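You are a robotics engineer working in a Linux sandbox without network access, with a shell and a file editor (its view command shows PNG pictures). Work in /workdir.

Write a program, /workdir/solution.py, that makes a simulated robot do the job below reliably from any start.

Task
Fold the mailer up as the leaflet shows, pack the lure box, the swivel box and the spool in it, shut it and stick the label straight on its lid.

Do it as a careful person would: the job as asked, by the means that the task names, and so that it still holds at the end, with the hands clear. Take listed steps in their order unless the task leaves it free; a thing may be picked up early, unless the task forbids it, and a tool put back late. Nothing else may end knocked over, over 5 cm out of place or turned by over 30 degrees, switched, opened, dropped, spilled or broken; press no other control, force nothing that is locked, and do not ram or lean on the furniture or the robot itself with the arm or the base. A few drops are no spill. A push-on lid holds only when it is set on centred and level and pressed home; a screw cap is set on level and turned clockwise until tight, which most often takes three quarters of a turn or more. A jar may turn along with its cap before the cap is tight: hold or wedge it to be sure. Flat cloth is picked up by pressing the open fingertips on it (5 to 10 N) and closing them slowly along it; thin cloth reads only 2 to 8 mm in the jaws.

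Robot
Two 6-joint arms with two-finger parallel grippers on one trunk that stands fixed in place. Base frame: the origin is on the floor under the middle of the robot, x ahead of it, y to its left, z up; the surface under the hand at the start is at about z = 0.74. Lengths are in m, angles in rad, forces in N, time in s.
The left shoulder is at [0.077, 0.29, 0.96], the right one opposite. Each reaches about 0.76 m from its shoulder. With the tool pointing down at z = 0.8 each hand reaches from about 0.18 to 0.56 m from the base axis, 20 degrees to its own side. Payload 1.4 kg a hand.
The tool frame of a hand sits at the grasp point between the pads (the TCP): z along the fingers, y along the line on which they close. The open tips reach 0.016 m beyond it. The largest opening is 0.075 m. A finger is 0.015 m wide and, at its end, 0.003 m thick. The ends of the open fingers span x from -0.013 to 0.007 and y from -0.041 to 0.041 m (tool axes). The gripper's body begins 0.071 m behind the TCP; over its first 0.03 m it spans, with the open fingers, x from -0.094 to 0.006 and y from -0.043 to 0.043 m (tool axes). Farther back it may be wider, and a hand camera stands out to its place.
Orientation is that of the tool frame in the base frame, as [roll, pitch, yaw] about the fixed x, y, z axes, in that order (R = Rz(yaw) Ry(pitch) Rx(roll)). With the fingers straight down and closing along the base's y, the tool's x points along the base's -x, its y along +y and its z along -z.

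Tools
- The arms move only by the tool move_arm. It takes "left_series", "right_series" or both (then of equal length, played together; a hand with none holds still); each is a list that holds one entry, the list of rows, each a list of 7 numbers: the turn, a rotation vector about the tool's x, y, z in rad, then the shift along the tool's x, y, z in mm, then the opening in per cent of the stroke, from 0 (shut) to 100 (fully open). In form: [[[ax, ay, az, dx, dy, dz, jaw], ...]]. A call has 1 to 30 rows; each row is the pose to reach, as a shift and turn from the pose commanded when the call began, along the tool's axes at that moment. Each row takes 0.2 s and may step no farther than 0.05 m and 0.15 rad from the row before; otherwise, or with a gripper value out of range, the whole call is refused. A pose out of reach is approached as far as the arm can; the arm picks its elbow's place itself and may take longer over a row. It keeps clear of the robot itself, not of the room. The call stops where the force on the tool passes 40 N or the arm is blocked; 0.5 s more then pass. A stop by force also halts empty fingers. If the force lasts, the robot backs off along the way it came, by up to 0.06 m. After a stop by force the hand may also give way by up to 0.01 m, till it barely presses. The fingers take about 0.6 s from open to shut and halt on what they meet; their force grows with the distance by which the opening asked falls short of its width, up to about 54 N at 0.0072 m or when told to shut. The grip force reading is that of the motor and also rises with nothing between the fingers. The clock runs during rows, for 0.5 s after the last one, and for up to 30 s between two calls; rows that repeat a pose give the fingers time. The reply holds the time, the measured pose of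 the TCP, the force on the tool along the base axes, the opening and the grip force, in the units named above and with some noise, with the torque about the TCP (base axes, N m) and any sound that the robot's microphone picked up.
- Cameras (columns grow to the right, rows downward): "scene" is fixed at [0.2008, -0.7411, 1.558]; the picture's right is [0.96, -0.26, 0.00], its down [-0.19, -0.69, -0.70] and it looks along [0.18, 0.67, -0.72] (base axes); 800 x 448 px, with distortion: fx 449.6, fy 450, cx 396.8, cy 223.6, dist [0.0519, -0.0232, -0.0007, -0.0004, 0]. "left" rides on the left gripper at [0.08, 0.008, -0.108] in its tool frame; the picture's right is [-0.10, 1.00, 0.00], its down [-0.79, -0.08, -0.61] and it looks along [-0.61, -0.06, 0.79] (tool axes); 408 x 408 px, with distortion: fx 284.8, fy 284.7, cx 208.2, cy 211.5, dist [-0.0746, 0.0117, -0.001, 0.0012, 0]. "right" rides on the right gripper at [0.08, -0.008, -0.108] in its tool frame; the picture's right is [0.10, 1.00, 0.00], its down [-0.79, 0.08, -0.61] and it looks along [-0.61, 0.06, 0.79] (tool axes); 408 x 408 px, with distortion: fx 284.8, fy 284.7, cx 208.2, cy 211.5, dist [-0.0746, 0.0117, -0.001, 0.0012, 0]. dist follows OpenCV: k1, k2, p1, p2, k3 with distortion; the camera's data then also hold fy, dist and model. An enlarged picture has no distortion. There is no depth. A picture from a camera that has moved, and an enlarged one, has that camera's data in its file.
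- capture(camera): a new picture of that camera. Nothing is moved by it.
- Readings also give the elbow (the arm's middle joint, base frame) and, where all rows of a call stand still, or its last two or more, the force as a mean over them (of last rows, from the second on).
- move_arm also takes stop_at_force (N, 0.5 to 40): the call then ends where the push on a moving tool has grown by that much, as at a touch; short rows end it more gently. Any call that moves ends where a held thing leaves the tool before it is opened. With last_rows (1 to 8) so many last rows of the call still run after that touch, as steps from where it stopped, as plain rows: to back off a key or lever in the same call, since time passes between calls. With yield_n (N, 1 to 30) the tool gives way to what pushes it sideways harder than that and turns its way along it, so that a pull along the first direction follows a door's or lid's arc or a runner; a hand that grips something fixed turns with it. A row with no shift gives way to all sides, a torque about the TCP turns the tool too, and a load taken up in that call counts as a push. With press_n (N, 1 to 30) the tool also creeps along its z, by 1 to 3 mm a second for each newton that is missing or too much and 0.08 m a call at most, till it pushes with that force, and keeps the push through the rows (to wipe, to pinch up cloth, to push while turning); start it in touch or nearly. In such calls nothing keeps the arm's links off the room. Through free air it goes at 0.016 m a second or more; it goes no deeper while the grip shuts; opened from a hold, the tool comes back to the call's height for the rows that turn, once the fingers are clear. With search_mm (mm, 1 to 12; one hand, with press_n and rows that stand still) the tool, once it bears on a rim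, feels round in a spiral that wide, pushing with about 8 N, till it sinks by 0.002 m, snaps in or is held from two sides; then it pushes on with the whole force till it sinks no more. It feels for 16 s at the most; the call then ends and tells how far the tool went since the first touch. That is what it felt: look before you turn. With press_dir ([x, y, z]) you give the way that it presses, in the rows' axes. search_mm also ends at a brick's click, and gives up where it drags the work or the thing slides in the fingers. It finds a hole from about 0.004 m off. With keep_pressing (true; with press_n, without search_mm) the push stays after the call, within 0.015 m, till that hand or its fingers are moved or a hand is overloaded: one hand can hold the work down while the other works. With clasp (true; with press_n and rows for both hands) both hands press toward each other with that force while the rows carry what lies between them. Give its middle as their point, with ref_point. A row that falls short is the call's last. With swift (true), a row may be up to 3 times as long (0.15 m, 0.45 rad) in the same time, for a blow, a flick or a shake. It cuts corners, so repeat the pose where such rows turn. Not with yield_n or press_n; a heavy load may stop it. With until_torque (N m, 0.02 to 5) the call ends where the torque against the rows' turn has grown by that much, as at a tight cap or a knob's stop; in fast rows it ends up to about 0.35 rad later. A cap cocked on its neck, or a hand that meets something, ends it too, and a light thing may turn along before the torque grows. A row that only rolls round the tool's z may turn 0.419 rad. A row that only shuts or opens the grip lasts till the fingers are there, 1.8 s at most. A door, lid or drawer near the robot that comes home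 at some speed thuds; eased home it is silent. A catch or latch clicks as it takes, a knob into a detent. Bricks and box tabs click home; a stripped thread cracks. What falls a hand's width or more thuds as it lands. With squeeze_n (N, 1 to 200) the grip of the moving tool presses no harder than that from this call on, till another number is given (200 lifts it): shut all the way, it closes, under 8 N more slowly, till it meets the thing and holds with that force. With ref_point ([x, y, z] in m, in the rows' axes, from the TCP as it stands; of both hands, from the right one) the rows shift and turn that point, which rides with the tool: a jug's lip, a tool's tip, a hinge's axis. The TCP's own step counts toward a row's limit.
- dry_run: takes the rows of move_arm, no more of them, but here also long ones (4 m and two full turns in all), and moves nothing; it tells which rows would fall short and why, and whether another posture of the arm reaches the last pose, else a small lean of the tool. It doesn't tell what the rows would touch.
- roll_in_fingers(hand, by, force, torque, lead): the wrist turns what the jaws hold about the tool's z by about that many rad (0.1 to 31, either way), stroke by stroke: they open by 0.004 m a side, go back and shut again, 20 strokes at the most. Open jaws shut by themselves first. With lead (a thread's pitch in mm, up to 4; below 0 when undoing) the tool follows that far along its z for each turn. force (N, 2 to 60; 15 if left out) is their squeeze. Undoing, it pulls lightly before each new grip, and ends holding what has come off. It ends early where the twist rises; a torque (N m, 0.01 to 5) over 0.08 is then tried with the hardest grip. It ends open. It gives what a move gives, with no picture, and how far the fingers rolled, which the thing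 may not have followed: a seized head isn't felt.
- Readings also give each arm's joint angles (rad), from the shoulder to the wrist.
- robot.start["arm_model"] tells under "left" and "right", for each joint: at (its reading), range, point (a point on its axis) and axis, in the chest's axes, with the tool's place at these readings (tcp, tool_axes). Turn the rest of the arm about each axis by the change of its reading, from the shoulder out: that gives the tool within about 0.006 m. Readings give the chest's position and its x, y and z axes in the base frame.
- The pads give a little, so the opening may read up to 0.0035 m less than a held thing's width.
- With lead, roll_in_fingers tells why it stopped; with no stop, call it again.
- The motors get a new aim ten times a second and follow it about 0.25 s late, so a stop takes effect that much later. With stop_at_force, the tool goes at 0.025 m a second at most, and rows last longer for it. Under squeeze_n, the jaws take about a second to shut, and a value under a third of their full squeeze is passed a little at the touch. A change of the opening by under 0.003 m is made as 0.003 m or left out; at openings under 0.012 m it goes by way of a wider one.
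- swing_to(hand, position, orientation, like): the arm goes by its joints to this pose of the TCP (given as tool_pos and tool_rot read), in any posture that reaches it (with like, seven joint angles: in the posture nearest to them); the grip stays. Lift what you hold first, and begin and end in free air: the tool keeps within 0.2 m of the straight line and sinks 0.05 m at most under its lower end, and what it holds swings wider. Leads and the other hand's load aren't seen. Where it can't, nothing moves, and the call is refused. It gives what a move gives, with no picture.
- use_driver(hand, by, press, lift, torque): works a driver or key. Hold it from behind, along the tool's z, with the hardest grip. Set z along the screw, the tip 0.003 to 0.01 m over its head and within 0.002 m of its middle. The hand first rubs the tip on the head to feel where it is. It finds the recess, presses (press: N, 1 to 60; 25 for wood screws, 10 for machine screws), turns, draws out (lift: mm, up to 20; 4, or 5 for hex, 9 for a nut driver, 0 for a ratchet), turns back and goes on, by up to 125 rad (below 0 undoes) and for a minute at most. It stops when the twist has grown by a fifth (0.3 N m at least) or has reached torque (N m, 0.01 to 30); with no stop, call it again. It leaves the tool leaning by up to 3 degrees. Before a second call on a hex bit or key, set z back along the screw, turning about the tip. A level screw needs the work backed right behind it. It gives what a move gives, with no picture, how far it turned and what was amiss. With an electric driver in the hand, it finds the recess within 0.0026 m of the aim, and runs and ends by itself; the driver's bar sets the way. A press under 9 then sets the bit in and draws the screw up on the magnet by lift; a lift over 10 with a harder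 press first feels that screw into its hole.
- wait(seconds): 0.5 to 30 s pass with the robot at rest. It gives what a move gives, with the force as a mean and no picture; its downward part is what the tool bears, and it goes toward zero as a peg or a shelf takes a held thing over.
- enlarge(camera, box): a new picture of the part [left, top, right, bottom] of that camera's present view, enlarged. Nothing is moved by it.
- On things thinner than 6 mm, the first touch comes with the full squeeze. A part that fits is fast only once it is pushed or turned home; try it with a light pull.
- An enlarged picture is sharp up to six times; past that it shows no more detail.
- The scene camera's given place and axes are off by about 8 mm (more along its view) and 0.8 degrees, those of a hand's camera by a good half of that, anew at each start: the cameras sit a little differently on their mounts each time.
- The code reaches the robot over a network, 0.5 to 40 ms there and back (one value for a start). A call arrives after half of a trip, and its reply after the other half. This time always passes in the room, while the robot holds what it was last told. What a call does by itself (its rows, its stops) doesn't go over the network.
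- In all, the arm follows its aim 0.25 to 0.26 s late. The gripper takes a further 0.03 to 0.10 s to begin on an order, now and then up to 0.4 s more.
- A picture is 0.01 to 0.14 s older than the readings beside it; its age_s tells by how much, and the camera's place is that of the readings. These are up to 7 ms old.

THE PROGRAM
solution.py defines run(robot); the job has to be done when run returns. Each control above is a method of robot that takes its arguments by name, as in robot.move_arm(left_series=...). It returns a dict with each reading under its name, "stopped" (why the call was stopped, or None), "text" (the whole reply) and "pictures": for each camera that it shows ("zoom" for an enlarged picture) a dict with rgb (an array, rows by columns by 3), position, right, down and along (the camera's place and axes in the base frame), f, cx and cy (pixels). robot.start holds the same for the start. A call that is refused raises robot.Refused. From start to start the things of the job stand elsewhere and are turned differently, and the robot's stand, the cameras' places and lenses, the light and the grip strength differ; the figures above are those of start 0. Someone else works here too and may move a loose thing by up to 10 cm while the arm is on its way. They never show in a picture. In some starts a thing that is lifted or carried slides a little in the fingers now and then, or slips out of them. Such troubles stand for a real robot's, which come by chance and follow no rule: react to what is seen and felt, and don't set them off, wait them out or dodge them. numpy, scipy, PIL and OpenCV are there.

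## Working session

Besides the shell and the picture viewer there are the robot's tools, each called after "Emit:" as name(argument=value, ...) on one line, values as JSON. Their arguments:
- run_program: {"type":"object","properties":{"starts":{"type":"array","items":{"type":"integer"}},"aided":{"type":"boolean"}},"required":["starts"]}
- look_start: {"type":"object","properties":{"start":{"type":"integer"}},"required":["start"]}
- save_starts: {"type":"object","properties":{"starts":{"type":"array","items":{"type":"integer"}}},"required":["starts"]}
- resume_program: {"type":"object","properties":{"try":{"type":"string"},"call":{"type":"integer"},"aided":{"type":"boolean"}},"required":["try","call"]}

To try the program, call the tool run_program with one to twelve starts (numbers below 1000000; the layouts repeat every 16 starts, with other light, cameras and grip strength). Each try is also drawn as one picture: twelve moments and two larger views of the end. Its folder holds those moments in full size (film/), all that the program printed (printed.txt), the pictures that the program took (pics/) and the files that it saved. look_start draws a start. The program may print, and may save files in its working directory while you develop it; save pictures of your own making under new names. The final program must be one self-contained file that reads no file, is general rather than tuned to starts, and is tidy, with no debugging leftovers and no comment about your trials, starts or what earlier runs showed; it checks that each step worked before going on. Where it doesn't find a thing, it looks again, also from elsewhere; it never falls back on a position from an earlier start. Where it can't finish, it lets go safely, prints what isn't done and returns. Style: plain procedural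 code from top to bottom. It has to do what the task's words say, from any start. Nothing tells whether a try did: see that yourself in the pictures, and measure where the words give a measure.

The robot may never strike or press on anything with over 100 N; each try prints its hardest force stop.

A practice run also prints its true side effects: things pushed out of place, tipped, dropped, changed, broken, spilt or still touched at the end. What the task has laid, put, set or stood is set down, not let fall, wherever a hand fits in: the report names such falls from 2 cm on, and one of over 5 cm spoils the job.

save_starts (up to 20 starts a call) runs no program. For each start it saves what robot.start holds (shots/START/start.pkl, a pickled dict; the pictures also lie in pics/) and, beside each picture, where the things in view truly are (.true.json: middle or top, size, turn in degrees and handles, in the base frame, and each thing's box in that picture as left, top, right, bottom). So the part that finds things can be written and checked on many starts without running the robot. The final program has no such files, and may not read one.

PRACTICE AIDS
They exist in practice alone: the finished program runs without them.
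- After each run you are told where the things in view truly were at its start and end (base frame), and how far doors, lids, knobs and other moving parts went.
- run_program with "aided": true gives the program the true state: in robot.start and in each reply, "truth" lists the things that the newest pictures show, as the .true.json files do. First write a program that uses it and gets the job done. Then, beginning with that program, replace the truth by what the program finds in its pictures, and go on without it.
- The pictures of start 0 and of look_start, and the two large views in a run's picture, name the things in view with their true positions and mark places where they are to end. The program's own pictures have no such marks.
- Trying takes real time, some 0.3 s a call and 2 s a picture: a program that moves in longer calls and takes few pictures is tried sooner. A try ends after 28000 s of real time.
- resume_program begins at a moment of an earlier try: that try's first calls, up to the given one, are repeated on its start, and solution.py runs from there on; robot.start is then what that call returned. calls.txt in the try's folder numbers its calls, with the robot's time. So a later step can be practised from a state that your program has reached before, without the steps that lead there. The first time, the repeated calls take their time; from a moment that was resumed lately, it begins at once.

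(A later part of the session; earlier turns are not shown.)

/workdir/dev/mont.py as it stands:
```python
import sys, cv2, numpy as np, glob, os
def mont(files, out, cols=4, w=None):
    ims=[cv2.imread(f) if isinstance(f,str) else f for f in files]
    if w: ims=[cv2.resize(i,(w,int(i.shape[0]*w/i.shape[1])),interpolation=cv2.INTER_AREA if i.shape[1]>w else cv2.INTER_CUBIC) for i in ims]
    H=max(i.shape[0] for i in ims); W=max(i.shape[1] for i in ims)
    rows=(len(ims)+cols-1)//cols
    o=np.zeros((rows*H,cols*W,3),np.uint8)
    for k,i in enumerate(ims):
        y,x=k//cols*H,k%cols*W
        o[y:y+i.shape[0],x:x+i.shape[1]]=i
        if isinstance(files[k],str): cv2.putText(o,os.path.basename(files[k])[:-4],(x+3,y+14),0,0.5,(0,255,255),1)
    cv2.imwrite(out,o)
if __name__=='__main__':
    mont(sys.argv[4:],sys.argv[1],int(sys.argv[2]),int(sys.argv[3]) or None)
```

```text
truly, at the start (base frame, m): mailer middle [0.464, -0.08, 0.741], turned 133.0 degrees; lure box middle [0.46, 0.147, 0.748], turned -136.0 degrees; mailer inside top [0.461, -0.083, 0.743], turned 133.0 degrees; swivel box middle [0.447, 0.373, 0.748], turned 174.0 degrees; spool middle [0.69, 0.203, 0.748], turned 169.0 degrees; label middle [0.515, -0.387, 0.815], turned -68.0 degrees; mailer right lid wing middle [0.269, -0.113, 0.741], turned to -0.0 degrees (shut 90.0, open 0.0); mailer right back ear middle [0.328, -0.055, 0.741], turned to 0.0 degrees (shut 90.0, open 0.0); mailer lid middle [0.342, -0.193, 0.741], turned to -0.0 degrees (shut 90.0, open 0.0); mailer back wall middle [0.402, -0.138, 0.741], turned to -0.0 degrees (shut 90.0, open 0.0); mailer right inner wall middle [0.322, 0.073, 0.741], turned to -0.0 degrees (shut 90.0, open 0.0); mailer tuck flap middle [0.284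, -0.247, 0.741], turned to -0.0 degrees (shut 90.0, open 0.0); mailer right wall top middle [0.349, 0.044, 0.741], turned to -0.0 degrees (shut 90.0, open 0.0); mailer right outer wall middle [0.376, 0.015, 0.741], turned to -0.0 degrees (shut 90.0, open 0.0); mailer right front ear middle [0.449, 0.057, 0.741], turned to -0.0 degrees (shut 90.0, open 0.0); mailer left lid wing middle [0.417, -0.272, 0.741], turned to 0.0 degrees (shut 90.0, open 0.0)
truly, at the end (base frame, m): label middle [0.482, 0.025, 0.814], turned -60.0 degrees; mailer left wall top middle [0.426, 0.12, 0.815], turned to 81.2 degrees (shut 90.0, open 0.0); mailer left outer wall middle [0.424, 0.123, 0.778], turned to 89.7 degrees (shut 90.0, open 0.0); mailer left inner wall middle [0.428, 0.117, 0.78], turned to 98.2 degrees (shut 90.0, open 0.0); mailer left lid wing middle [0.433, 0.115, 0.786], turned to 90.3 degrees (shut 90.0, open 0.0); label feeder middle [0.561, -0.367, 0.777], turned -68.0 degrees; mailer lid middle [0.47, 0.042, 0.812], turned to 91.5 degrees (shut 90.0, open 0.0); mailer front wall middle [0.429, 0.018, 0.778], turned to 89.3 degrees (shut 90.0, open 0.0); mailer tuck flap middle [0.431, 0.02, 0.777], turned to 88.1 degrees (shut 90.0, open 0.0); mailer back wall middle [0.511, 0.065, 0.778], turned to 91.0 degrees (shut 90.0, open 0.0); mailer right front ear middle [0.491, -0.05, 0.777], turned to 89.4 degrees (shut 90.0, open 0.0); mailer right wall top middle [0.515, -0.037, 0.814], turned to 91.2 degrees (shut 90.0, open 0.0); mailer right outer wall middle [0.516, -0.04, 0.778], turned to 89.6 degrees (shut 90.0, open 0.0); mailer right inner wall middle [0.513, -0.033, 0.779], turned to 88.2 degrees (shut 90.0, open 0.0); mailer right lid wing middle [0.513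, -0.028, 0.786], turned to 90.7 degrees (shut 90.0, open 0.0)
truly, parts that move: mailer right lid wing turns from 90 (shut) to 0 (open) degrees: -0 at the start, -0 to 164.2 on the way, 90.7 at the end; mailer right back ear turns from 90 (shut) to 0 (open) degrees: 0 at the start, 0 to 128.5 on the way, 89.4 at the end; mailer lid turns from 90 (shut) to 0 (open) degrees: -0 at the start, -0.4 to 91.5 on the way, 91.5 at the end; mailer back wall turns from 90 (shut) to 0 (open) degrees: -0 at the start, -0 to 91.1 on the way, 91 at the end; mailer right inner wall turns from 90 (shut) to 0 (open) degrees: -0 at the start, -0.1 to 111.3 on the way, 88.2 at the end; mailer tuck flap turns from 90 (shut) to 0 (open) degrees: -0 at the start, -2.7 to 128.6 on the way, 88.1 at the end; mailer right wall top turns from 90 (shut) to 0 (open) degrees: -0 at the start, -0 to 91.7 on the way, 91.2 at the end; mailer right outer wall turns from 90 (shut) to 0 (open) degrees: -0 at the start, -0 to 90.3 on the way, 89.6 at the end

start 124: the program ran to its end; ended at 906 s after 459 calls; force stops 0; side effects: none; picture: runs/089_start124/film.png
truly, at the start (base frame, m): mailer middle [0.422, -0.01, 0.741], turned -121.0 degrees; lure box middle [0.414, 0.343, 0.748], turned 18.0 degrees; mailer inside top [0.426, -0.012, 0.743], turned -121.0 degrees; swivel box middle [0.518, 0.367, 0.748], turned -161.0 degrees; spool middle [0.338, 0.221, 0.748], turned 131.0 degrees; label middle [0.492, -0.314, 0.815], turned -64.0 degrees; mailer right inner wall middle [0.313, -0.188, 0.741], turned to 0.0 degrees (shut 90.0, open 0.0); label feeder middle [0.537, -0.292, 0.777], turned -64.0 degrees; mailer right wall top middle [0.334, -0.155, 0.741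], turned to 0.0 degrees (shut 90.0, open 0.0); mailer right outer wall middle [0.354, -0.12, 0.741], turned to -0.0 degrees (shut 90.0, open 0.0); mailer right back ear middle [0.435, -0.147, 0.741], turned to 0.0 degrees (shut 90.0, open 0.0); mailer right lid wing middle [0.507, -0.188, 0.741], turned to 0.0 degrees (shut 90.0, open 0.0)
truly, at the end (base frame, m): label middle [0.467, 0.043, 0.814], turned -57.0 degrees; mailer left wall top middle [0.414, 0.134, 0.815], turned to 80.8 degrees (shut 90.0, open 0.0); mailer left outer wall middle [0.412, 0.137, 0.778], turned to 89.7 degrees (shut 90.0, open 0.0); mailer left inner wall middle [0.416, 0.131, 0.78], turned to 98.5 degrees (shut 90.0, open 0.0); mailer left lid wing middle [0.421, 0.129, 0.786], turned to 89.8 degrees (shut 90.0, open 0.0); label feeder middle [0.537, -0.292, 0.777], turned -64.0 degrees; mailer lid middle [0.461, 0.057, 0.812], turned to 91.5 degrees (shut 90.0, open 0.0); mailer front wall middle [0.419, 0.032, 0.778], turned to 89.3 degrees (shut 90.0, open 0.0); mailer tuck flap middle [0.422, 0.033, 0.777], turned to 88.1 degrees (shut 90.0, open 0.0); mailer back wall middle [0.5, 0.081, 0.778], turned to 91.0 degrees (shut 90.0, open 0.0); mailer right front ear middle [0.484, -0.034, 0.777], turned to 89.4 degrees (shut 90.0, open 0.0); mailer right wall top middle [0.507, -0.021, 0.815], turned to 89.3 degrees (shut 90.0, open 0.0); mailer right outer wall middle [0.509, -0.023, 0.778], turned to 89.6 degrees (shut 90.0, open 0.0); mailer right inner wall middle [0.505, -0.017, 0.779], turned to 90.2 degrees (shut 90.0, open 0.0); mailer right lid wing middle [0.505, -0.012, 0.786], turned to 90.5 degrees (shut 90.0, open 0.0)
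truly, parts that move: mailer right inner wall turns from 90 (shut) to 0 (open) degrees: 0 at the start, 0 to 111.4 on the way, 90.2 at the end; mailer right wall top turns from 90 (shut) to 0 (open) degrees: 0 at the start, 0 to 90 on the way, 89.3 at the end; mailer right outer wall turns from 90 (shut) to 0 (open) degrees: -0 at the start, -0 to 90.3 on the way, 89.6 at the end; mailer right back ear turns from 90 (shut) to 0 (open) degrees: 0 at the start, -0.5 to 122.7 on the way, 89.4 at the end; mailer right lid wing turns from 90 (shut) to 0 (open) degrees: 0 at the start, 0 to 167 on the way, 90.5 at the end; mailer left front ear turns from 90 (shut) to 0 (open) degrees: -0 at the start, -0 to 169.1 on the way, 89.4 at the end; mailer front wall turns from 90 (shut) to 0 (open) degrees: -0 at the start, -0.1 to 91 on the way, 89.3 at the end; mailer left inner wall turns from 90 (shut) to 0 (open) degrees: 0 at the start, 0 to 108.8 on the way, 98.5 at the end

start 125: the program ran to its end; ended at 837 s after 402 calls; force stops 0; side effects: none; picture: runs/089_start125/film.png
truly, at the start (base frame, m): mailer middle [0.46, 0.057, 0.741], turned -154.0 degrees; lure box middle [0.36, 0.432, 0.748], turned -47.0 degrees; mailer inside top [0.462, 0.054, 0.743], turned -154.0 degrees; swivel box middle [0.325, 0.223, 0.748], turned -114.0 degrees; spool middle [0.622, 0.305, 0.748], turned -128.0 degrees; label middle [0.33, -0.387, 0.815], turned -100.0 degrees; mailer right wall top middle [0.308, -0.017, 0.741], turned to 0.0 degrees (shut 90.0, open 0.0); mailer right back ear middle [0.397, -0.065, 0.741], turned to 0.0 degrees (shut 90.0, open 0.0); mailer right inner wall middle [0.273, -0.034, 0.741], turned to 0.0 degrees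 (shut 90.0, open 0.0); mailer right outer wall middle [0.344, 0.0, 0.741], turned to -0.0 degrees (shut 90.0, open 0.0); mailer right lid wing middle [0.435, -0.138, 0.741], turned to 0.0 degrees (shut 90.0, open 0.0); mailer right front ear middle [0.325, 0.083, 0.741], turned to -0.0 degrees (shut 90.0, open 0.0); mailer back wall middle [0.497, -0.018, 0.741], turned to -0.0 degrees (shut 90.0, open 0.0); mailer lid middle [0.533, -0.092, 0.741], turned to -0.0 degrees (shut 90.0, open 0.0); mailer front wall middle [0.424, 0.133, 0.741], turned to -0.0 degrees (shut 90.0, open 0.0); mailer tuck flap middle [0.568, -0.163, 0.741], turned to -0.0 degrees (shut 90.0, open 0.0)
truly, at the end (base frame, m): label middle [0.461, -0.02, 0.814], turned -67.0 degrees; label feeder middle [0.379, -0.395, 0.777], turned -100.0 degrees; mailer left wall top middle [0.424, 0.08, 0.815], turned to 80.6 degrees (shut 90.0, open 0.0); mailer right front ear middle [0.464, -0.098, 0.777], turned to 89.4 degrees (shut 90.0, open 0.0); mailer right wall top middle [0.489, -0.089, 0.815], turned to 89.0 degrees (shut 90.0, open 0.0); mailer left outer wall middle [0.422, 0.083, 0.778], turned to 89.7 degrees (shut 90.0, open 0.0); mailer left inner wall middle [0.425, 0.076, 0.78], turned to 98.8 degrees (shut 90.0, open 0.0); mailer left lid wing middle [0.43, 0.073, 0.786], turned to 90.1 degrees (shut 90.0, open 0.0); mailer right outer wall middle [0.49, -0.092, 0.778], turned to 89.6 degrees (shut 90.0, open 0.0); mailer right inner wall middle [0.487, -0.085, 0.779], turned to 90.4 degrees (shut 90.0, open 0.0); mailer right lid wing middle [0.489, -0.08, 0.786], turned to 90.5 degrees (shut 90.0, open 0.0); mailer front wall middle [0.412, -0.022, 0.778], turned to 89.3 degrees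 (shut 90.0, open 0.0); mailer tuck flap middle [0.414, -0.021, 0.777], turned to 88.1 degrees (shut 90.0, open 0.0); mailer lid middle [0.456, -0.004, 0.812], turned to 91.5 degrees (shut 90.0, open 0.0); mailer back wall middle [0.5, 0.012, 0.778], turned to 91.0 degrees (shut 90.0, open 0.0)
truly, parts that move: mailer right wall top turns from 90 (shut) to 0 (open) degrees: 0 at the start, 0 to 91 on the way, 89 at the end; mailer right back ear turns from 90 (shut) to 0 (open) degrees: 0 at the start, -0.1 to 129.5 on the way, 89.4 at the end; mailer right inner wall turns from 90 (shut) to 0 (open) degrees: 0 at the start, 0 to 111.2 on the way, 90.4 at the end; mailer right outer wall turns from 90 (shut) to 0 (open) degrees: -0 at the start, -0 to 90.3 on the way, 89.6 at the end; mailer right lid wing turns from 90 (shut) to 0 (open) degrees: 0 at the start, 0 to 165.4 on the way, 90.5 at the end; mailer right front ear turns from 90 (shut) to 0 (open) degrees: -0 at the start, -0 to 165.6 on the way, 89.4 at the end; mailer back wall turns from 90 (shut) to 0 (open) degrees: -0 at the start, -0.1 to 91.1 on the way, 91 at the end; mailer lid turns from 90 (shut) to 0 (open) degrees: -0 at the start, -1.4 to 91.5 on the way, 91.5 at the end

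start 126: the program ran to its end; ended at 920 s after 464 calls; force stops 0; side effects: tackle mailer flap is still touched; tackle mailer right dust is still touched; picture: runs/089_start126/film.png
truly, at the start (base frame, m): mailer middle [0.412, -0.145, 0.741], turned -86.0 degrees; lure box middle [0.366, 0.184, 0.748], turned 83.0 degrees; mailer inside top [0.416, -0.144, 0.743], turned -86.0 degrees; swivel box middle [0.439, 0.241, 0.748], turned -79.0 degrees; spool middle [0.565, 0.107, 0.748], turned 86.0 degrees; label middle [0.408, -0.506, 0.815], turned -80.0 degrees; mailer right front ear middle [0.338, -0.261, 0.741], turned to -0.0 degrees (shut 90.0, open 0.0); mailer front wall middle [0.329, -0.151, 0.741], turned to -0.0 degrees (shut 90.0, open 0.0); mailer right outer wall middle [0.421, -0.274, 0.741], turned to -0.0 degrees (shut 90.0, open 0.0); mailer right wall top middle [0.424, -0.314, 0.741], turned to 0.0 degrees (shut 90.0, open 0.0); mailer right inner wall middle [0.427, -0.353, 0.741], turned to 0.0 degrees (shut 90.0, open 0.0); mailer right back ear middle [0.502, -0.249, 0.741], turned to 0.0 degrees (shut 90.0, open 0.0); mailer left front ear middle [0.322, -0.04, 0.741], turned to -0.0 degrees (shut 90.0, open 0.0); mailer back wall middle [0.496, -0.139, 0.741], turned to -0.0 degrees (shut 90.0, open 0.0); mailer left inner wall middle [0.397, 0.063, 0.741], turned to 0.0 degrees (shut 90.0, open 0.0); mailer left wall top middle [0.4, 0.025, 0.741], turned to 0.0 degrees (shut 90.0, open 0.0)
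truly, at the end (base frame, m): mailer middle [0.24, -0.079, 0.722], turned -88.0 degrees; lure box middle [0.202, -0.065, 0.731], turned 92.0 degrees; mailer inside top [0.242, -0.079, 0.725], turned -88.0 degrees; spool middle [0.219, -0.098, 0.721], turned 44.0 degrees; label middle [0.408, -0.506, 0.815], turned -80.0 degrees; mailer right lid wing middle [0.2, -0.16, 0.831], turned to 91.3 degrees (shut 90.0, open 0.0); mailer right wall top middle [0.207, -0.169, 0.787], turned to 90.7 degrees (shut 90.0, open 0.0); mailer right outer wall middle [0.225, -0.173, 0.755], turned to 89.6 degrees (shut 90.0, open 0.0); mailer right inner wall middle [0.224, -0.166, 0.756], turned to 88.7 degrees (shut 90.0, open 0.0); mailer lid middle [0.218, -0.077, 0.846], turned to 4.9 degrees (shut 90.0, open 0.0); mailer tuck flap middle [0.162, -0.079, 0.871], turned to 77.2 degrees (shut 90.0, open 0.0); mailer back wall middle [0.262, -0.077, 0.777], turned to 90.2 degrees (shut 90.0, open 0.0); label feeder middle [0.457, -0.498, 0.777], turned -80.0 degrees; mailer left lid wing middle [0.198, 0.019, 0.83], turned to 54.4 degrees (shut 90.0, open 0.0); mailer front wall middle [0.181, -0.081, 0.73], turned to 90.3 degrees (shut 90.0, open 0.0); mailer left wall top middle [0.2, 0.011, 0.783], turned to 94.6 degrees (shut 90.0, open 0.0)
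truly, parts that move: mailer right front ear turns from 90 (shut) to 0 (open) degrees: -0 at the start, -0 to 166.8 on the way, 89.4 at the end; mailer front wall turns from 90 (shut) to 0 (open) degrees: -0 at the start, -0.1 to 91 on the way, 90.3 at the end; mailer right outer wall turns from 90 (shut) to 0 (open) degrees: -0 at the start, -0 to 90.3 on the way, 89.6 at the end; mailer right wall top turns from 90 (shut) to 0 (open) degrees: 0 at the start, 0 to 92.2 on the way, 90.7 at the end; mailer right inner wall turns from 90 (shut) to 0 (open) degrees: 0 at the start, 0 to 110.9 on the way, 88.7 at the end; mailer right back ear turns from 90 (shut) to 0 (open) degrees: 0 at the start, -0.1 to 127.3 on the way, 89.8 at the end; mailer left front ear turns from 90 (shut) to 0 (open) degrees: -0 at the start, -0 to 168.2 on the way, 89.4 at the end; mailer back wall turns from 90 (shut) to 0 (open) degrees: -0 at the start, -0 to 91.1 on the way, 90.2 at the end
Gave up: a move was cut short. Not done: shut the lid; stick the label on; see that the lid is still shut.

start 127: the program ran to its end; ended at 808 s after 390 calls; force stops 0; side effects: none; picture: runs/089_start127/film.png
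truly, at the start (base frame, m): mailer middle [0.375, -0.062, 0.741], turned -99.0 degrees; lure box middle [0.56, 0.316, 0.748], turned 125.0 degrees; mailer inside top [0.379, -0.062, 0.743], turned -99.0 degrees; swivel box middle [0.45, 0.324, 0.748], turned 16.0 degrees; spool middle [0.543, 0.095, 0.748], turned 102.0 degrees; label middle [0.34, -0.455, 0.815], turned -109.0 degrees; mailer front wall middle [0.293, -0.049, 0.741], turned to -0.0 degrees (shut 90.0, open 0.0); mailer left inner wall middle [0.408, 0.144, 0.741], turned to 0.0 degrees (shut 90.0, open 0.0); mailer right front ear middle [0.277, -0.158, 0.741], turned to -0.0 degrees (shut 90.0, open 0.0); mailer left wall top middle [0.402, 0.106, 0.741], turned to 0.0 degrees (shut 90.0, open 0.0); mailer right outer wall middle [0.355, -0.19, 0.741], turned to -0.0 degrees (shut 90.0, open 0.0); mailer left outer wall middle [0.396, 0.067, 0.741], turned to -0.0 degrees (shut 90.0, open 0.0); mailer left front ear middle [0.311, 0.06, 0.741], turned to -0.0 degrees (shut 90.0, open 0.0); mailer right wall top middle [0.349, -0.23, 0.741], turned to 0.0 degrees (shut 90.0, open 0.0); mailer back wall middle [0.458, -0.075, 0.741], turned to -0.0 degrees (shut 90.0, open 0.0); mailer right back ear middle [0.439, -0.184, 0.741], turned to 0.0 degrees (shut 90.0, open 0.0)
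truly, at the end (base frame, m): label middle [0.473, -0.026, 0.814], turned -68.0 degrees; label feeder middle [0.388, -0.471, 0.777], turned -110.0 degrees; mailer left wall top middle [0.433, 0.075, 0.815], turned to 79.4 degrees (shut 90.0, open 0.0); mailer right front ear middle [0.476, -0.102, 0.777], turned to 89.4 degrees (shut 90.0, open 0.0); mailer right wall top middle [0.501, -0.092, 0.815], turned to 89.9 degrees (shut 90.0, open 0.0); mailer left outer wall middle [0.432, 0.078, 0.778], turned to 89.7 degrees (shut 90.0, open 0.0); mailer left inner wall middle [0.434, 0.072, 0.78], turned to 99.9 degrees (shut 90.0, open 0.0); mailer left lid wing middle [0.439, 0.069, 0.786], turned to 89.2 degrees (shut 90.0, open 0.0); mailer right outer wall middle [0.502, -0.095, 0.778], turned to 89.6 degrees (shut 90.0, open 0.0); mailer right inner wall middle [0.5, -0.088, 0.779], turned to 89.5 degrees (shut 90.0, open 0.0); mailer right lid wing middle [0.5, -0.083, 0.786], turned to 90.8 degrees (shut 90.0, open 0.0); mailer front wall middle [0.422, -0.026, 0.778], turned to 89.3 degrees (shut 90.0, open 0.0); mailer tuck flap middle [0.425, -0.025, 0.777], turned to 88.1 degrees (shut 90.0, open 0.0); mailer lid middle [0.467, -0.008, 0.812], turned to 91.5 degrees (shut 90.0, open 0.0)
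truly, parts that move: mailer front wall turns from 90 (shut) to 0 (open) degrees: -0 at the start, -0.2 to 91.1 on the way, 89.3 at the end; mailer left inner wall turns from 90 (shut) to 0 (open) degrees: 0 at the start, -0.1 to 111.6 on the way, 99.9 at the end; mailer right front ear turns from 90 (shut) to 0 (open) degrees: -0 at the start, -0 to 166.9 on the way, 89.4 at the end; mailer left wall top turns from 90 (shut) to 0 (open) degrees: 0 at the start, 0 to 91.6 on the way, 79.4 at the end; mailer right outer wall turns from 90 (shut) to 0 (open) degrees: -0 at the start, -0 to 90.3 on the way, 89.6 at the end; mailer left outer wall turns from 90 (shut) to 0 (open) degrees: -0 at the start, -0 to 90 on the way, 89.7 at the end; mailer left front ear turns from 90 (shut) to 0 (open) degrees: -0 at the start, -0 to 167.2 on the way, 89.4 at the end; mailer right wall top turns from 90 (shut) to 0 (open) degrees: 0 at the start, 0 to 94.8 on the way, 89.9 at the end

start 128: the program ran to its end; ended at 783 s after 372 calls; force stops 0; side effects: none; picture: runs/089_start128/film.png
truly, at the start (base frame, m): mailer middle [0.403, -0.021, 0.741], turned -100.0 degrees; lure box middle [0.64, 0.155, 0.748], turned 14.0 degrees; mailer inside top [0.407, -0.021, 0.743], turned -100.0 degrees; swivel box middle [0.357, 0.381, 0.748], turned -87.0 degrees; spool middle [0.608, 0.283, 0.748], turned -90.0 degrees; label middle [0.443, -0.424, 0.815], turned -69.0 degrees; mailer right front ear middle [0.303, -0.116, 0.741], turned to -0.0 degrees (shut 90.0, open 0.0); mailer left front ear middle [0.34, 0.102, 0.741], turned to -0.0 degrees (shut 90.0, open 0.0); mailer left wall top middle [0.432, 0.147, 0.741], turned to 0.0 degrees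 (shut 90.0, open 0.0); mailer right outer wall middle [0.381, -0.149, 0.741], turned to -0.0 degrees (shut 90.0, open 0.0); mailer left inner wall middle [0.438, 0.185, 0.741], turned to 0.0 degrees (shut 90.0, open 0.0); mailer left outer wall middle [0.425, 0.107, 0.741], turned to -0.0 degrees (shut 90.0, open 0.0); mailer front wall middle [0.32, -0.007, 0.741], turned to -0.0 degrees (shut 90.0, open 0.0); mailer right wall top middle [0.374, -0.188, 0.741], turned to 0.0 degrees (shut 90.0, open 0.0); mailer right inner wall middle [0.368, -0.226, 0.741], turned to 0.0 degrees (shut 90.0, open 0.0); mailer right back ear middle [0.465, -0.144, 0.741], turned to 0.0 degrees (shut 90.0, open 0.0)
truly, at the end (base frame, m): mailer middle [0.498, 0.059, 0.741], turned -63.0 degrees; lure box middle [0.502, 0.056, 0.768], turned -58.0 degrees; mailer inside top [0.501, 0.061, 0.743], turned -63.0 degrees; swivel box middle [0.485, 0.087, 0.751], turned -155.0 degrees; label middle [0.443, -0.424, 0.815], turned -69.0 degrees; label feeder middle [0.49, -0.406, 0.777], turned -69.0 degrees; mailer left wall top middle [0.457, 0.139, 0.815], turned to 82.5 degrees (shut 90.0, open 0.0); mailer left lid wing middle [0.457, 0.129, 0.82], turned to 91.9 degrees (shut 90.0, open 0.0); mailer left outer wall middle [0.456, 0.142, 0.778], turned to 89.7 degrees (shut 90.0, open 0.0); mailer tuck flap middle [0.444, 0.032, 0.868], turned to 38.7 degrees (shut 90.0, open 0.0); mailer lid middle [0.506, 0.063, 0.842], turned to 52.3 degrees (shut 90.0, open 0.0); mailer front wall middle [0.456, 0.038, 0.778], turned to 90.8 degrees (shut 90.0, open 0.0); mailer back wall middle [0.54, 0.08, 0.778], turned to 91.0 degrees (shut 90.0, open 0.0); mailer right front ear middle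 [0.515, -0.033, 0.776], turned to 89.4 degrees (shut 90.0, open 0.0); mailer right lid wing middle [0.53, -0.017, 0.82], turned to 90.5 degrees (shut 90.0, open 0.0); mailer right wall top middle [0.538, -0.022, 0.815], turned to 89.2 degrees (shut 90.0, open 0.0)
truly, parts that move: mailer right front ear turns from 90 (shut) to 0 (open) degrees: -0 at the start, -0 to 166.4 on the way, 89.4 at the end; mailer left front ear turns from 90 (shut) to 0 (open) degrees: -0 at the start, -0 to 166.4 on the way, 89.4 at the end; mailer left wall top turns from 90 (shut) to 0 (open) degrees: 0 at the start, 0 to 93.1 on the way, 82.5 at the end; mailer right outer wall turns from 90 (shut) to 0 (open) degrees: -0 at the start, -0 to 90.2 on the way, 89.6 at the end; mailer left inner wall turns from 90 (shut) to 0 (open) degrees: 0 at the start, 0 to 106.3 on the way, 96.9 at the end; mailer left outer wall turns from 90 (shut) to 0 (open) degrees: -0 at the start, -0 to 89.9 on the way, 89.7 at the end; mailer front wall turns from 90 (shut) to 0 (open) degrees: -0 at the start, -0.2 to 91.1 on the way, 90.8 at the end; mailer right wall top turns from 90 (shut) to 0 (open) degrees: 0 at the start, 0 to 94.9 on the way, 89.2 at the end
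Gave up: the tuck flap lies outside the front wall. Not done: shut the lid; stick the label on; see that the lid is still shut.

start 129: the program ran to its end; ended at 941 s after 472 calls; force stops 0; side effects: none; picture: runs/089_start129/film.png
truly, at the start (base frame, m): mailer middle [0.478, -0.111, 0.741], turned -173.0 degrees; lure box middle [0.569, 0.213, 0.748], turned 32.0 degrees; mailer inside top [0.479, -0.115, 0.743], turned -173.0 degrees; swivel box middle [0.404, 0.155, 0.748], turned 34.0 degrees; spool middle [0.563, 0.09, 0.748], turned -62.0 degrees; label middle [0.341, -0.488, 0.815], turned -94.0 degrees; mailer right back ear middle [0.378, -0.205, 0.741], turned to 0.0 degrees (shut 90.0, open 0.0); mailer right lid wing middle [0.39, -0.287, 0.741], turned to 0.0 degrees (shut 90.0, open 0.0); mailer right outer wall middle [0.349, -0.126, 0.741], turned to -0.0 degrees (shut 90.0, open 0.0); mailer right wall top middle [0.31, -0.13, 0.741], turned to 0.0 degrees (shut 90.0, open 0.0); mailer right inner wall middle [0.271, -0.135, 0.741], turned to 0.0 degrees (shut 90.0, open 0.0); mailer back wall middle [0.488, -0.194, 0.741], turned to -0.0 degrees (shut 90.0, open 0.0); mailer lid middle [0.497, -0.276, 0.741], turned to -0.0 degrees (shut 90.0, open 0.0); mailer right front ear middle [0.359, -0.042, 0.741], turned to -0.0 degrees (shut 90.0, open 0.0); mailer tuck flap middle [0.507, -0.354, 0.741], turned to -0.0 degrees (shut 90.0, open 0.0); mailer front wall middle [0.469, -0.028, 0.741], turned to -0.0 degrees (shut 90.0, open 0.0)
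truly, at the end (base frame, m): label middle [0.427, -0.054, 0.814], turned -78.0 degrees; label feeder middle [0.39, -0.492, 0.777], turned -94.0 degrees; mailer right wall top middle [0.441, -0.123, 0.814], turned to 90.9 degrees (shut 90.0, open 0.0); mailer right front ear middle [0.415, -0.128, 0.777], turned to 89.4 degrees (shut 90.0, open 0.0); mailer right outer wall middle [0.442, -0.126, 0.778], turned to 89.6 degrees (shut 90.0, open 0.0); mailer right inner wall middle [0.44, -0.119, 0.779], turned to 88.6 degrees (shut 90.0, open 0.0); mailer right lid wing middle [0.443, -0.114, 0.786], turned to 89.6 degrees (shut 90.0, open 0.0); mailer left wall top middle [0.406, 0.054, 0.815], turned to 80.6 degrees (shut 90.0, open 0.0); mailer front wall middle [0.377, -0.044, 0.778], turned to 89.3 degrees (shut 90.0, open 0.0); mailer tuck flap middle [0.38, -0.043, 0.777], turned to 88.2 degrees (shut 90.0, open 0.0); mailer left outer wall middle [0.405, 0.057, 0.778], turned to 89.7 degrees (shut 90.0, open 0.0); mailer lid middle [0.424, -0.034, 0.812], turned to 91.4 degrees (shut 90.0, open 0.0); mailer left inner wall middle [0.407, 0.05, 0.78], turned to 98.7 degrees (shut 90.0, open 0.0); mailer left lid wing middle [0.411, 0.047, 0.786], turned to 89.2 degrees (shut 90.0, open 0.0); mailer back wall middle [0.47, -0.025, 0.778], turned to 91.0 degrees (shut 90.0, open 0.0)
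truly, parts that move: mailer right back ear turns from 90 (shut) to 0 (open) degrees: 0 at the start, -0.7 to 127.3 on the way, 89.4 at the end; mailer right lid wing turns from 90 (shut) to 0 (open) degrees: 0 at the start, 0 to 163.5 on the way, 89.6 at the end; mailer right outer wall turns from 90 (shut) to 0 (open) degrees: -0 at the start, -0 to 90.2 on the way, 89.6 at the end; mailer right wall top turns from 90 (shut) to 0 (open) degrees: 0 at the start, 0 to 91.4 on the way, 90.9 at the end; mailer right inner wall turns from 90 (shut) to 0 (open) degrees: 0 at the start, -0.1 to 109.8 on the way, 88.6 at the end; mailer back wall turns from 90 (shut) to 0 (open) degrees: -0 at the start, -0 to 91.1 on the way, 91 at the end; mailer lid turns from 90 (shut) to 0 (open) degrees: -0 at the start, -0.1 to 91.5 on the way, 91.4 at the end; mailer right front ear turns from 90 (shut) to 0 (open) degrees: -0 at the start, -0 to 166.8 on the way, 89.4 at the end

start 130: the program ran to its end; ended at 842 s after 414 calls; force stops 0; side effects: none; picture: runs/089_start130/film.png
truly, at the start (base frame, m): mailer middle [0.468, -0.023, 0.741], turned -80.0 degrees; lure box middle [0.467, 0.388, 0.748], turned -25.0 degrees; mailer inside top [0.472, -0.023, 0.743], turned -80.0 degrees; swivel box middle [0.696, 0.338, 0.748], turned -46.0 degrees; spool middle [0.581, 0.271, 0.748], turned 166.0 degrees; label middle [0.647, -0.343, 0.815], turned -63.0 degrees; mailer front wall middle [0.386, -0.038, 0.741], turned to -0.0 degrees (shut 90.0, open 0.0); mailer left front ear middle [0.368, 0.072, 0.741], turned to -0.0 degrees (shut 90.0, open 0.0); mailer right front ear middle [0.406, -0.147, 0.741], turned to -0.0 degrees (shut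 90.0, open 0.0); mailer left outer wall middle [0.446, 0.105, 0.741], turned to -0.0 degrees (shut 90.0, open 0.0); mailer right outer wall middle [0.49, -0.151, 0.741], turned to -0.0 degrees (shut 90.0, open 0.0); mailer left wall top middle [0.439, 0.144, 0.741], turned to 0.0 degrees (shut 90.0, open 0.0); mailer right wall top middle [0.497, -0.191, 0.741], turned to 0.0 degrees (shut 90.0, open 0.0); mailer left inner wall middle [0.432, 0.182, 0.741], turned to 0.0 degrees (shut 90.0, open 0.0); mailer back wall middle [0.551, -0.009, 0.741], turned to -0.0 degrees (shut 90.0, open 0.0); mailer right inner wall middle [0.504, -0.229, 0.741], turned to 0.0 degrees (shut 90.0, open 0.0)
truly, at the end (base frame, m): label middle [0.491, 0.024, 0.814], turned -61.0 degrees; mailer left wall top middle [0.439, 0.121, 0.815], turned to 81.2 degrees (shut 90.0, open 0.0); mailer left outer wall middle [0.437, 0.124, 0.778], turned to 89.7 degrees (shut 90.0, open 0.0); mailer left inner wall middle [0.441, 0.118, 0.78], turned to 98.2 degrees (shut 90.0, open 0.0); mailer left lid wing middle [0.445, 0.115, 0.786], turned to 90.0 degrees (shut 90.0, open 0.0); mailer lid middle [0.481, 0.042, 0.812], turned to 91.5 degrees (shut 90.0, open 0.0); mailer front wall middle [0.439, 0.019, 0.778], turned to 89.3 degrees (shut 90.0, open 0.0); mailer tuck flap middle [0.441, 0.02, 0.777], turned to 88.2 degrees (shut 90.0, open 0.0); mailer right front ear middle [0.499, -0.051, 0.777], turned to 89.4 degrees (shut 90.0, open 0.0); mailer back wall middle [0.522, 0.063, 0.778], turned to 91.0 degrees (shut 90.0, open 0.0); mailer right wall top middle [0.523, -0.038, 0.815], turned to 89.3 degrees (shut 90.0, open 0.0); mailer right outer wall middle [0.525, -0.041, 0.778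], turned to 89.6 degrees (shut 90.0, open 0.0); mailer right inner wall middle [0.522, -0.035, 0.779], turned to 90.2 degrees (shut 90.0, open 0.0); mailer right lid wing middle [0.522, -0.029, 0.786], turned to 90.2 degrees (shut 90.0, open 0.0)
truly, parts that move: mailer front wall turns from 90 (shut) to 0 (open) degrees: -0 at the start, -1.6 to 91.1 on the way, 89.3 at the end; mailer left front ear turns from 90 (shut) to 0 (open) degrees: -0 at the start, -0 to 167.8 on the way, 89.4 at the end; mailer right front ear turns from 90 (shut) to 0 (open) degrees: -0 at the start, -0 to 166.7 on the way, 89.4 at the end; mailer left outer wall turns from 90 (shut) to 0 (open) degrees: -0 at the start, -0 to 89.9 on the way, 89.7 at the end; mailer right outer wall turns from 90 (shut) to 0 (open) degrees: -0 at the start, -0 to 90.3 on the way, 89.6 at the end; mailer left wall top turns from 90 (shut) to 0 (open) degrees: 0 at the start, 0 to 91.4 on the way, 81.2 at the end; mailer right wall top turns from 90 (shut) to 0 (open) degrees: 0 at the start, 0 to 90.3 on the way, 89.3 at the end; mailer left inner wall turns from 90 (shut) to 0 (open) degrees: 0 at the start, 0 to 109.5 on the way, 98.2 at the end

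start 131: the program ran to its end; ended at 891 s after 453 calls; force stops 1, the hardest at 40 N; side effects: none; picture: runs/089_start131/film.png
truly, at the start (base frame, m): mailer middle [0.52, -0.037, 0.741], turned 140.0 degrees; lure box middle [0.631, 0.274, 0.748], turned -120.0 degrees; mailer inside top [0.518, -0.04, 0.743], turned 140.0 degrees; swivel box middle [0.541, 0.171, 0.748], turned -83.0 degrees; spool middle [0.429, 0.295, 0.748], turned 16.0 degrees; label middle [0.536, -0.369, 0.815], turned -104.0 degrees; mailer right lid wing middle [0.331, -0.092, 0.741], turned to 0.0 degrees (shut 90.0, open 0.0); mailer right back ear middle [0.382, -0.028, 0.741], turned to 0.0 degrees (shut 90.0, open 0.0); mailer lid middle [0.412, -0.164, 0.741], turned to -0.0 degrees (shut 90.0, open 0.0); mailer right inner wall middle [0.361, 0.098, 0.741], turned to 0.0 degrees (shut 90.0, open 0.0); mailer tuck flap middle [0.361, -0.224, 0.741], turned to -0.0 degrees (shut 90.0, open 0.0); mailer back wall middle [0.466, -0.101, 0.741], turned to -0.0 degrees (shut 90.0, open 0.0); mailer right wall top middle [0.391, 0.073, 0.741], turned to 0.0 degrees (shut 90.0, open 0.0); mailer right front ear middle [0.489, 0.097, 0.741], turned to -0.0 degrees (shut 90.0, open 0.0); mailer right outer wall middle [0.421, 0.047, 0.741], turned to -0.0 degrees (shut 90.0, open 0.0); mailer left lid wing middle [0.496, -0.233, 0.741], turned to 0.0 degrees (shut 90.0, open 0.0)
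truly, at the end (base frame, m): mailer middle [0.473, 0.031, 0.741], turned -61.0 degrees; lure box middle [0.475, 0.038, 0.768], turned 125.0 degrees; swivel box middle [0.46, 0.061, 0.751], turned 29.0 degrees; spool middle [0.489, 0.009, 0.751], turned 128.0 degrees; label middle [0.536, -0.369, 0.815], turned -104.0 degrees; mailer left wall top middle [0.429, 0.109, 0.815], turned to 81.1 degrees (shut 90.0, open 0.0); mailer left lid wing middle [0.429, 0.099, 0.819], turned to 91.5 degrees (shut 90.0, open 0.0); mailer left outer wall middle [0.427, 0.112, 0.778], turned to 89.7 degrees (shut 90.0, open 0.0); mailer tuck flap middle [0.42, 0.001, 0.871], turned to 31.8 degrees (shut 90.0, open 0.0); label feeder middle [0.585, -0.38, 0.777], turned -104.0 degrees; mailer lid middle [0.481, 0.035, 0.842], turned to 53.0 degrees (shut 90.0, open 0.0); mailer right front ear middle [0.495, -0.06, 0.776], turned to 89.4 degrees (shut 90.0, open 0.0); mailer right lid wing middle [0.509, -0.043, 0.819], turned to 91.3 degrees (shut 90.0, open 0.0); mailer front wall middle [0.432, 0.008, 0.778], turned to 90.9 degrees (shut 90.0, open 0.0); mailer right wall top middle [0.517, -0.048, 0.815], turned to 89.5 degrees (shut 90.0, open 0.0); mailer back wall middle [0.514, 0.054, 0.778], turned to 90.9 degrees (shut 90.0, open 0.0)
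truly, parts that move: mailer right lid wing turns from 90 (shut) to 0 (open) degrees: 0 at the start, 0 to 164.6 on the way, 91.3 at the end; mailer right back ear turns from 90 (shut) to 0 (open) degrees: 0 at the start, -0.9 to 122.9 on the way, 89.4 at the end; mailer lid turns from 90 (shut) to 0 (open) degrees: -0 at the start, -0.5 to 88.1 on the way, 53 at the end; mailer right inner wall turns from 90 (shut) to 0 (open) degrees: 0 at the start, -0.1 to 110.9 on the way, 90 at the end; mailer tuck flap turns from 90 (shut) to 0 (open) degrees: -0 at the start, -2.3 to 74.1 on the way, 31.8 at the end; mailer back wall turns from 90 (shut) to 0 (open) degrees: -0 at the start, -0 to 91.1 on the way, 90.9 at the end; mailer right wall top turns from 90 (shut) to 0 (open) degrees: 0 at the start, 0 to 91.1 on the way, 89.5 at the end; mailer right front ear turns from 90 (shut) to 0 (open) degrees: -0 at the start, -0 to 166.7 on the way, 89.4 at the end
Gave up: the tuck flap lies outside the front wall. Not done: shut the lid; stick the label on; see that the lid is still shut.
```

```bash
cd /workdir; for k in 126 128 131; do ls runs/089_start$k/pics/*.png | tail -8 | xargs -n1 basename | tr '\n' ' '; echo; tail -62 runs/089_start$k/calls.txt | sed 's/ s move_arm//' | tr '\n' ';'; echo; ls runs/089_start$k/film | tr '\n' ' '; echo; done; python3 dev/mont.py /tmp/m.png 6 320 $(ls runs/089_start128/pics/*.png | tail -6) $(ls runs/089_start131/pics/*.png | tail -6) $(ls runs/089_start126/pics/*.png | tail -12)
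```

```text
425_left.png 437_left.png 447_left.png 449_left.png 461_left.png 481_left.png 499_left.png 501_left.png 
403 815.3;404 819.7;405 820.8;406 821.9;407 825.1;408 825.1 s capture;409 828.8;410 829.7;411 836.8;412 837.6;413 838.9;414 840.2;415 841.5;416 845.9;417 847.0;418 848.1;419 849.0;420 850.0;421 851.5;422 853.0;423 858.0;424 859.7;425 861.4;426 865.3;427 865.3 s capture;428 867.5;429 868.3 s swing_to;430 869.0 s swing_to;431 869.9;432 870.8;433 871.6 s swing_to;434 872.3 s swing_to;435 873.2;436 873.9;437 874.7 s swing_to;438 875.4 s swing_to;439 876.3;440 877.2;441 878.0 s swing_to;442 878.7 s swing_to;443 879.6;444 879.6 s capture;445 886.0;446 886.0 s capture;447 889.7;448 890.8;449 897.3;450 898.0;451 899.4;452 900.7;453 902.0;454 905.7;455 906.4 s swing_to;456 907.1 s swing_to;457 908.1;458 909.0;459 909.9;460 911.4;461 912.9;462 917.9;463 919.4;464 920.1;
00_0s.png 01_38s.png 02_77s.png 03_112s.png 04_161s.png 05_229s.png 06_319s.png 07_440s.png 08_603s.png 09_709s.png 10_830s.png 11_920s.png 
359_left.png 368_left.png 378_right.png 383_left.png 393_left.png 398_left.png 407_left.png 416_left.png 
311 656.3;312 656.3 s capture;313 659.1;314 660.2;315 666.8;316 669.8;317 671.0;318 677.7;319 678.5;320 681.2;321 681.2 s capture;322 684.6;323 686.2;324 689.1;325 690.2;326 692.5;327 694.3;328 698.4;329 701.5;330 701.5 s capture;331 706.1;332 707.9;333 709.0;334 711.7;335 711.7 s capture;336 714.0;337 715.5;338 717.1;339 721.4;340 723.5;341 725.0;342 726.4;343 729.3;344 729.3 s capture;345 731.0;346 732.1;347 735.2;348 736.2;349 736.2 s capture;350 740.3;351 741.4;352 748.5;353 749.2;354 753.5;355 754.7;356 755.8;357 758.9;358 758.9 s capture;359 761.2;360 762.1;361 763.6;362 766.2;363 767.9;364 770.2;365 773.4;366 773.4 s capture;367 775.6;368 776.5;369 778.0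;370 780.8;371 782.3;372 783.0;
00_0s.png 01_23s.png 02_67s.png 03_96s.png 04_140s.png 05_175s.png 06_250s.png 07_312s.png 08_444s.png 09_553s.png 10_724s.png 11_783s.png 
441_left.png 450_right.png 456_left.png 465_left.png 470_left.png 483_left.png 492_left.png 501_left.png 
392 765.6;393 768.4;394 769.5;395 771.7;396 773.6;397 777.8;398 780.9;399 781.0 s capture;400 785.6;401 787.3;402 788.5;403 791.0;404 791.0 s capture;405 793.4;406 795.0;407 796.7;408 801.1;409 803.2;410 804.8;411 806.1;412 809.7;413 809.7 s capture;414 811.4;415 812.5;416 815.6;417 817.4;418 817.4 s capture;419 821.5;420 822.7;421 829.7;422 830.5;423 831.8;424 833.2;425 834.5;426 838.9;427 840.0;428 841.1;429 844.1;430 844.1 s capture;431 847.8;432 848.8;433 855.3;434 856.6;435 860.9;436 862.1;437 863.2;438 866.4;439 866.4 s capture;440 868.5;441 869.5;442 871.0;443 874.2;444 875.9;445 878.2;446 881.2;447 881.2 s capture;448 883.4;449 884.3;450 885.9;451 888.8;452 890.3;453 891.1;
00_0s.png 01_38s.png 02_77s.png 03_106s.png 04_150s.png 05_213s.png 06_297s.png 07_412s.png 08_569s.png 09_668s.png 10_787s.png 11_891s.png 
```

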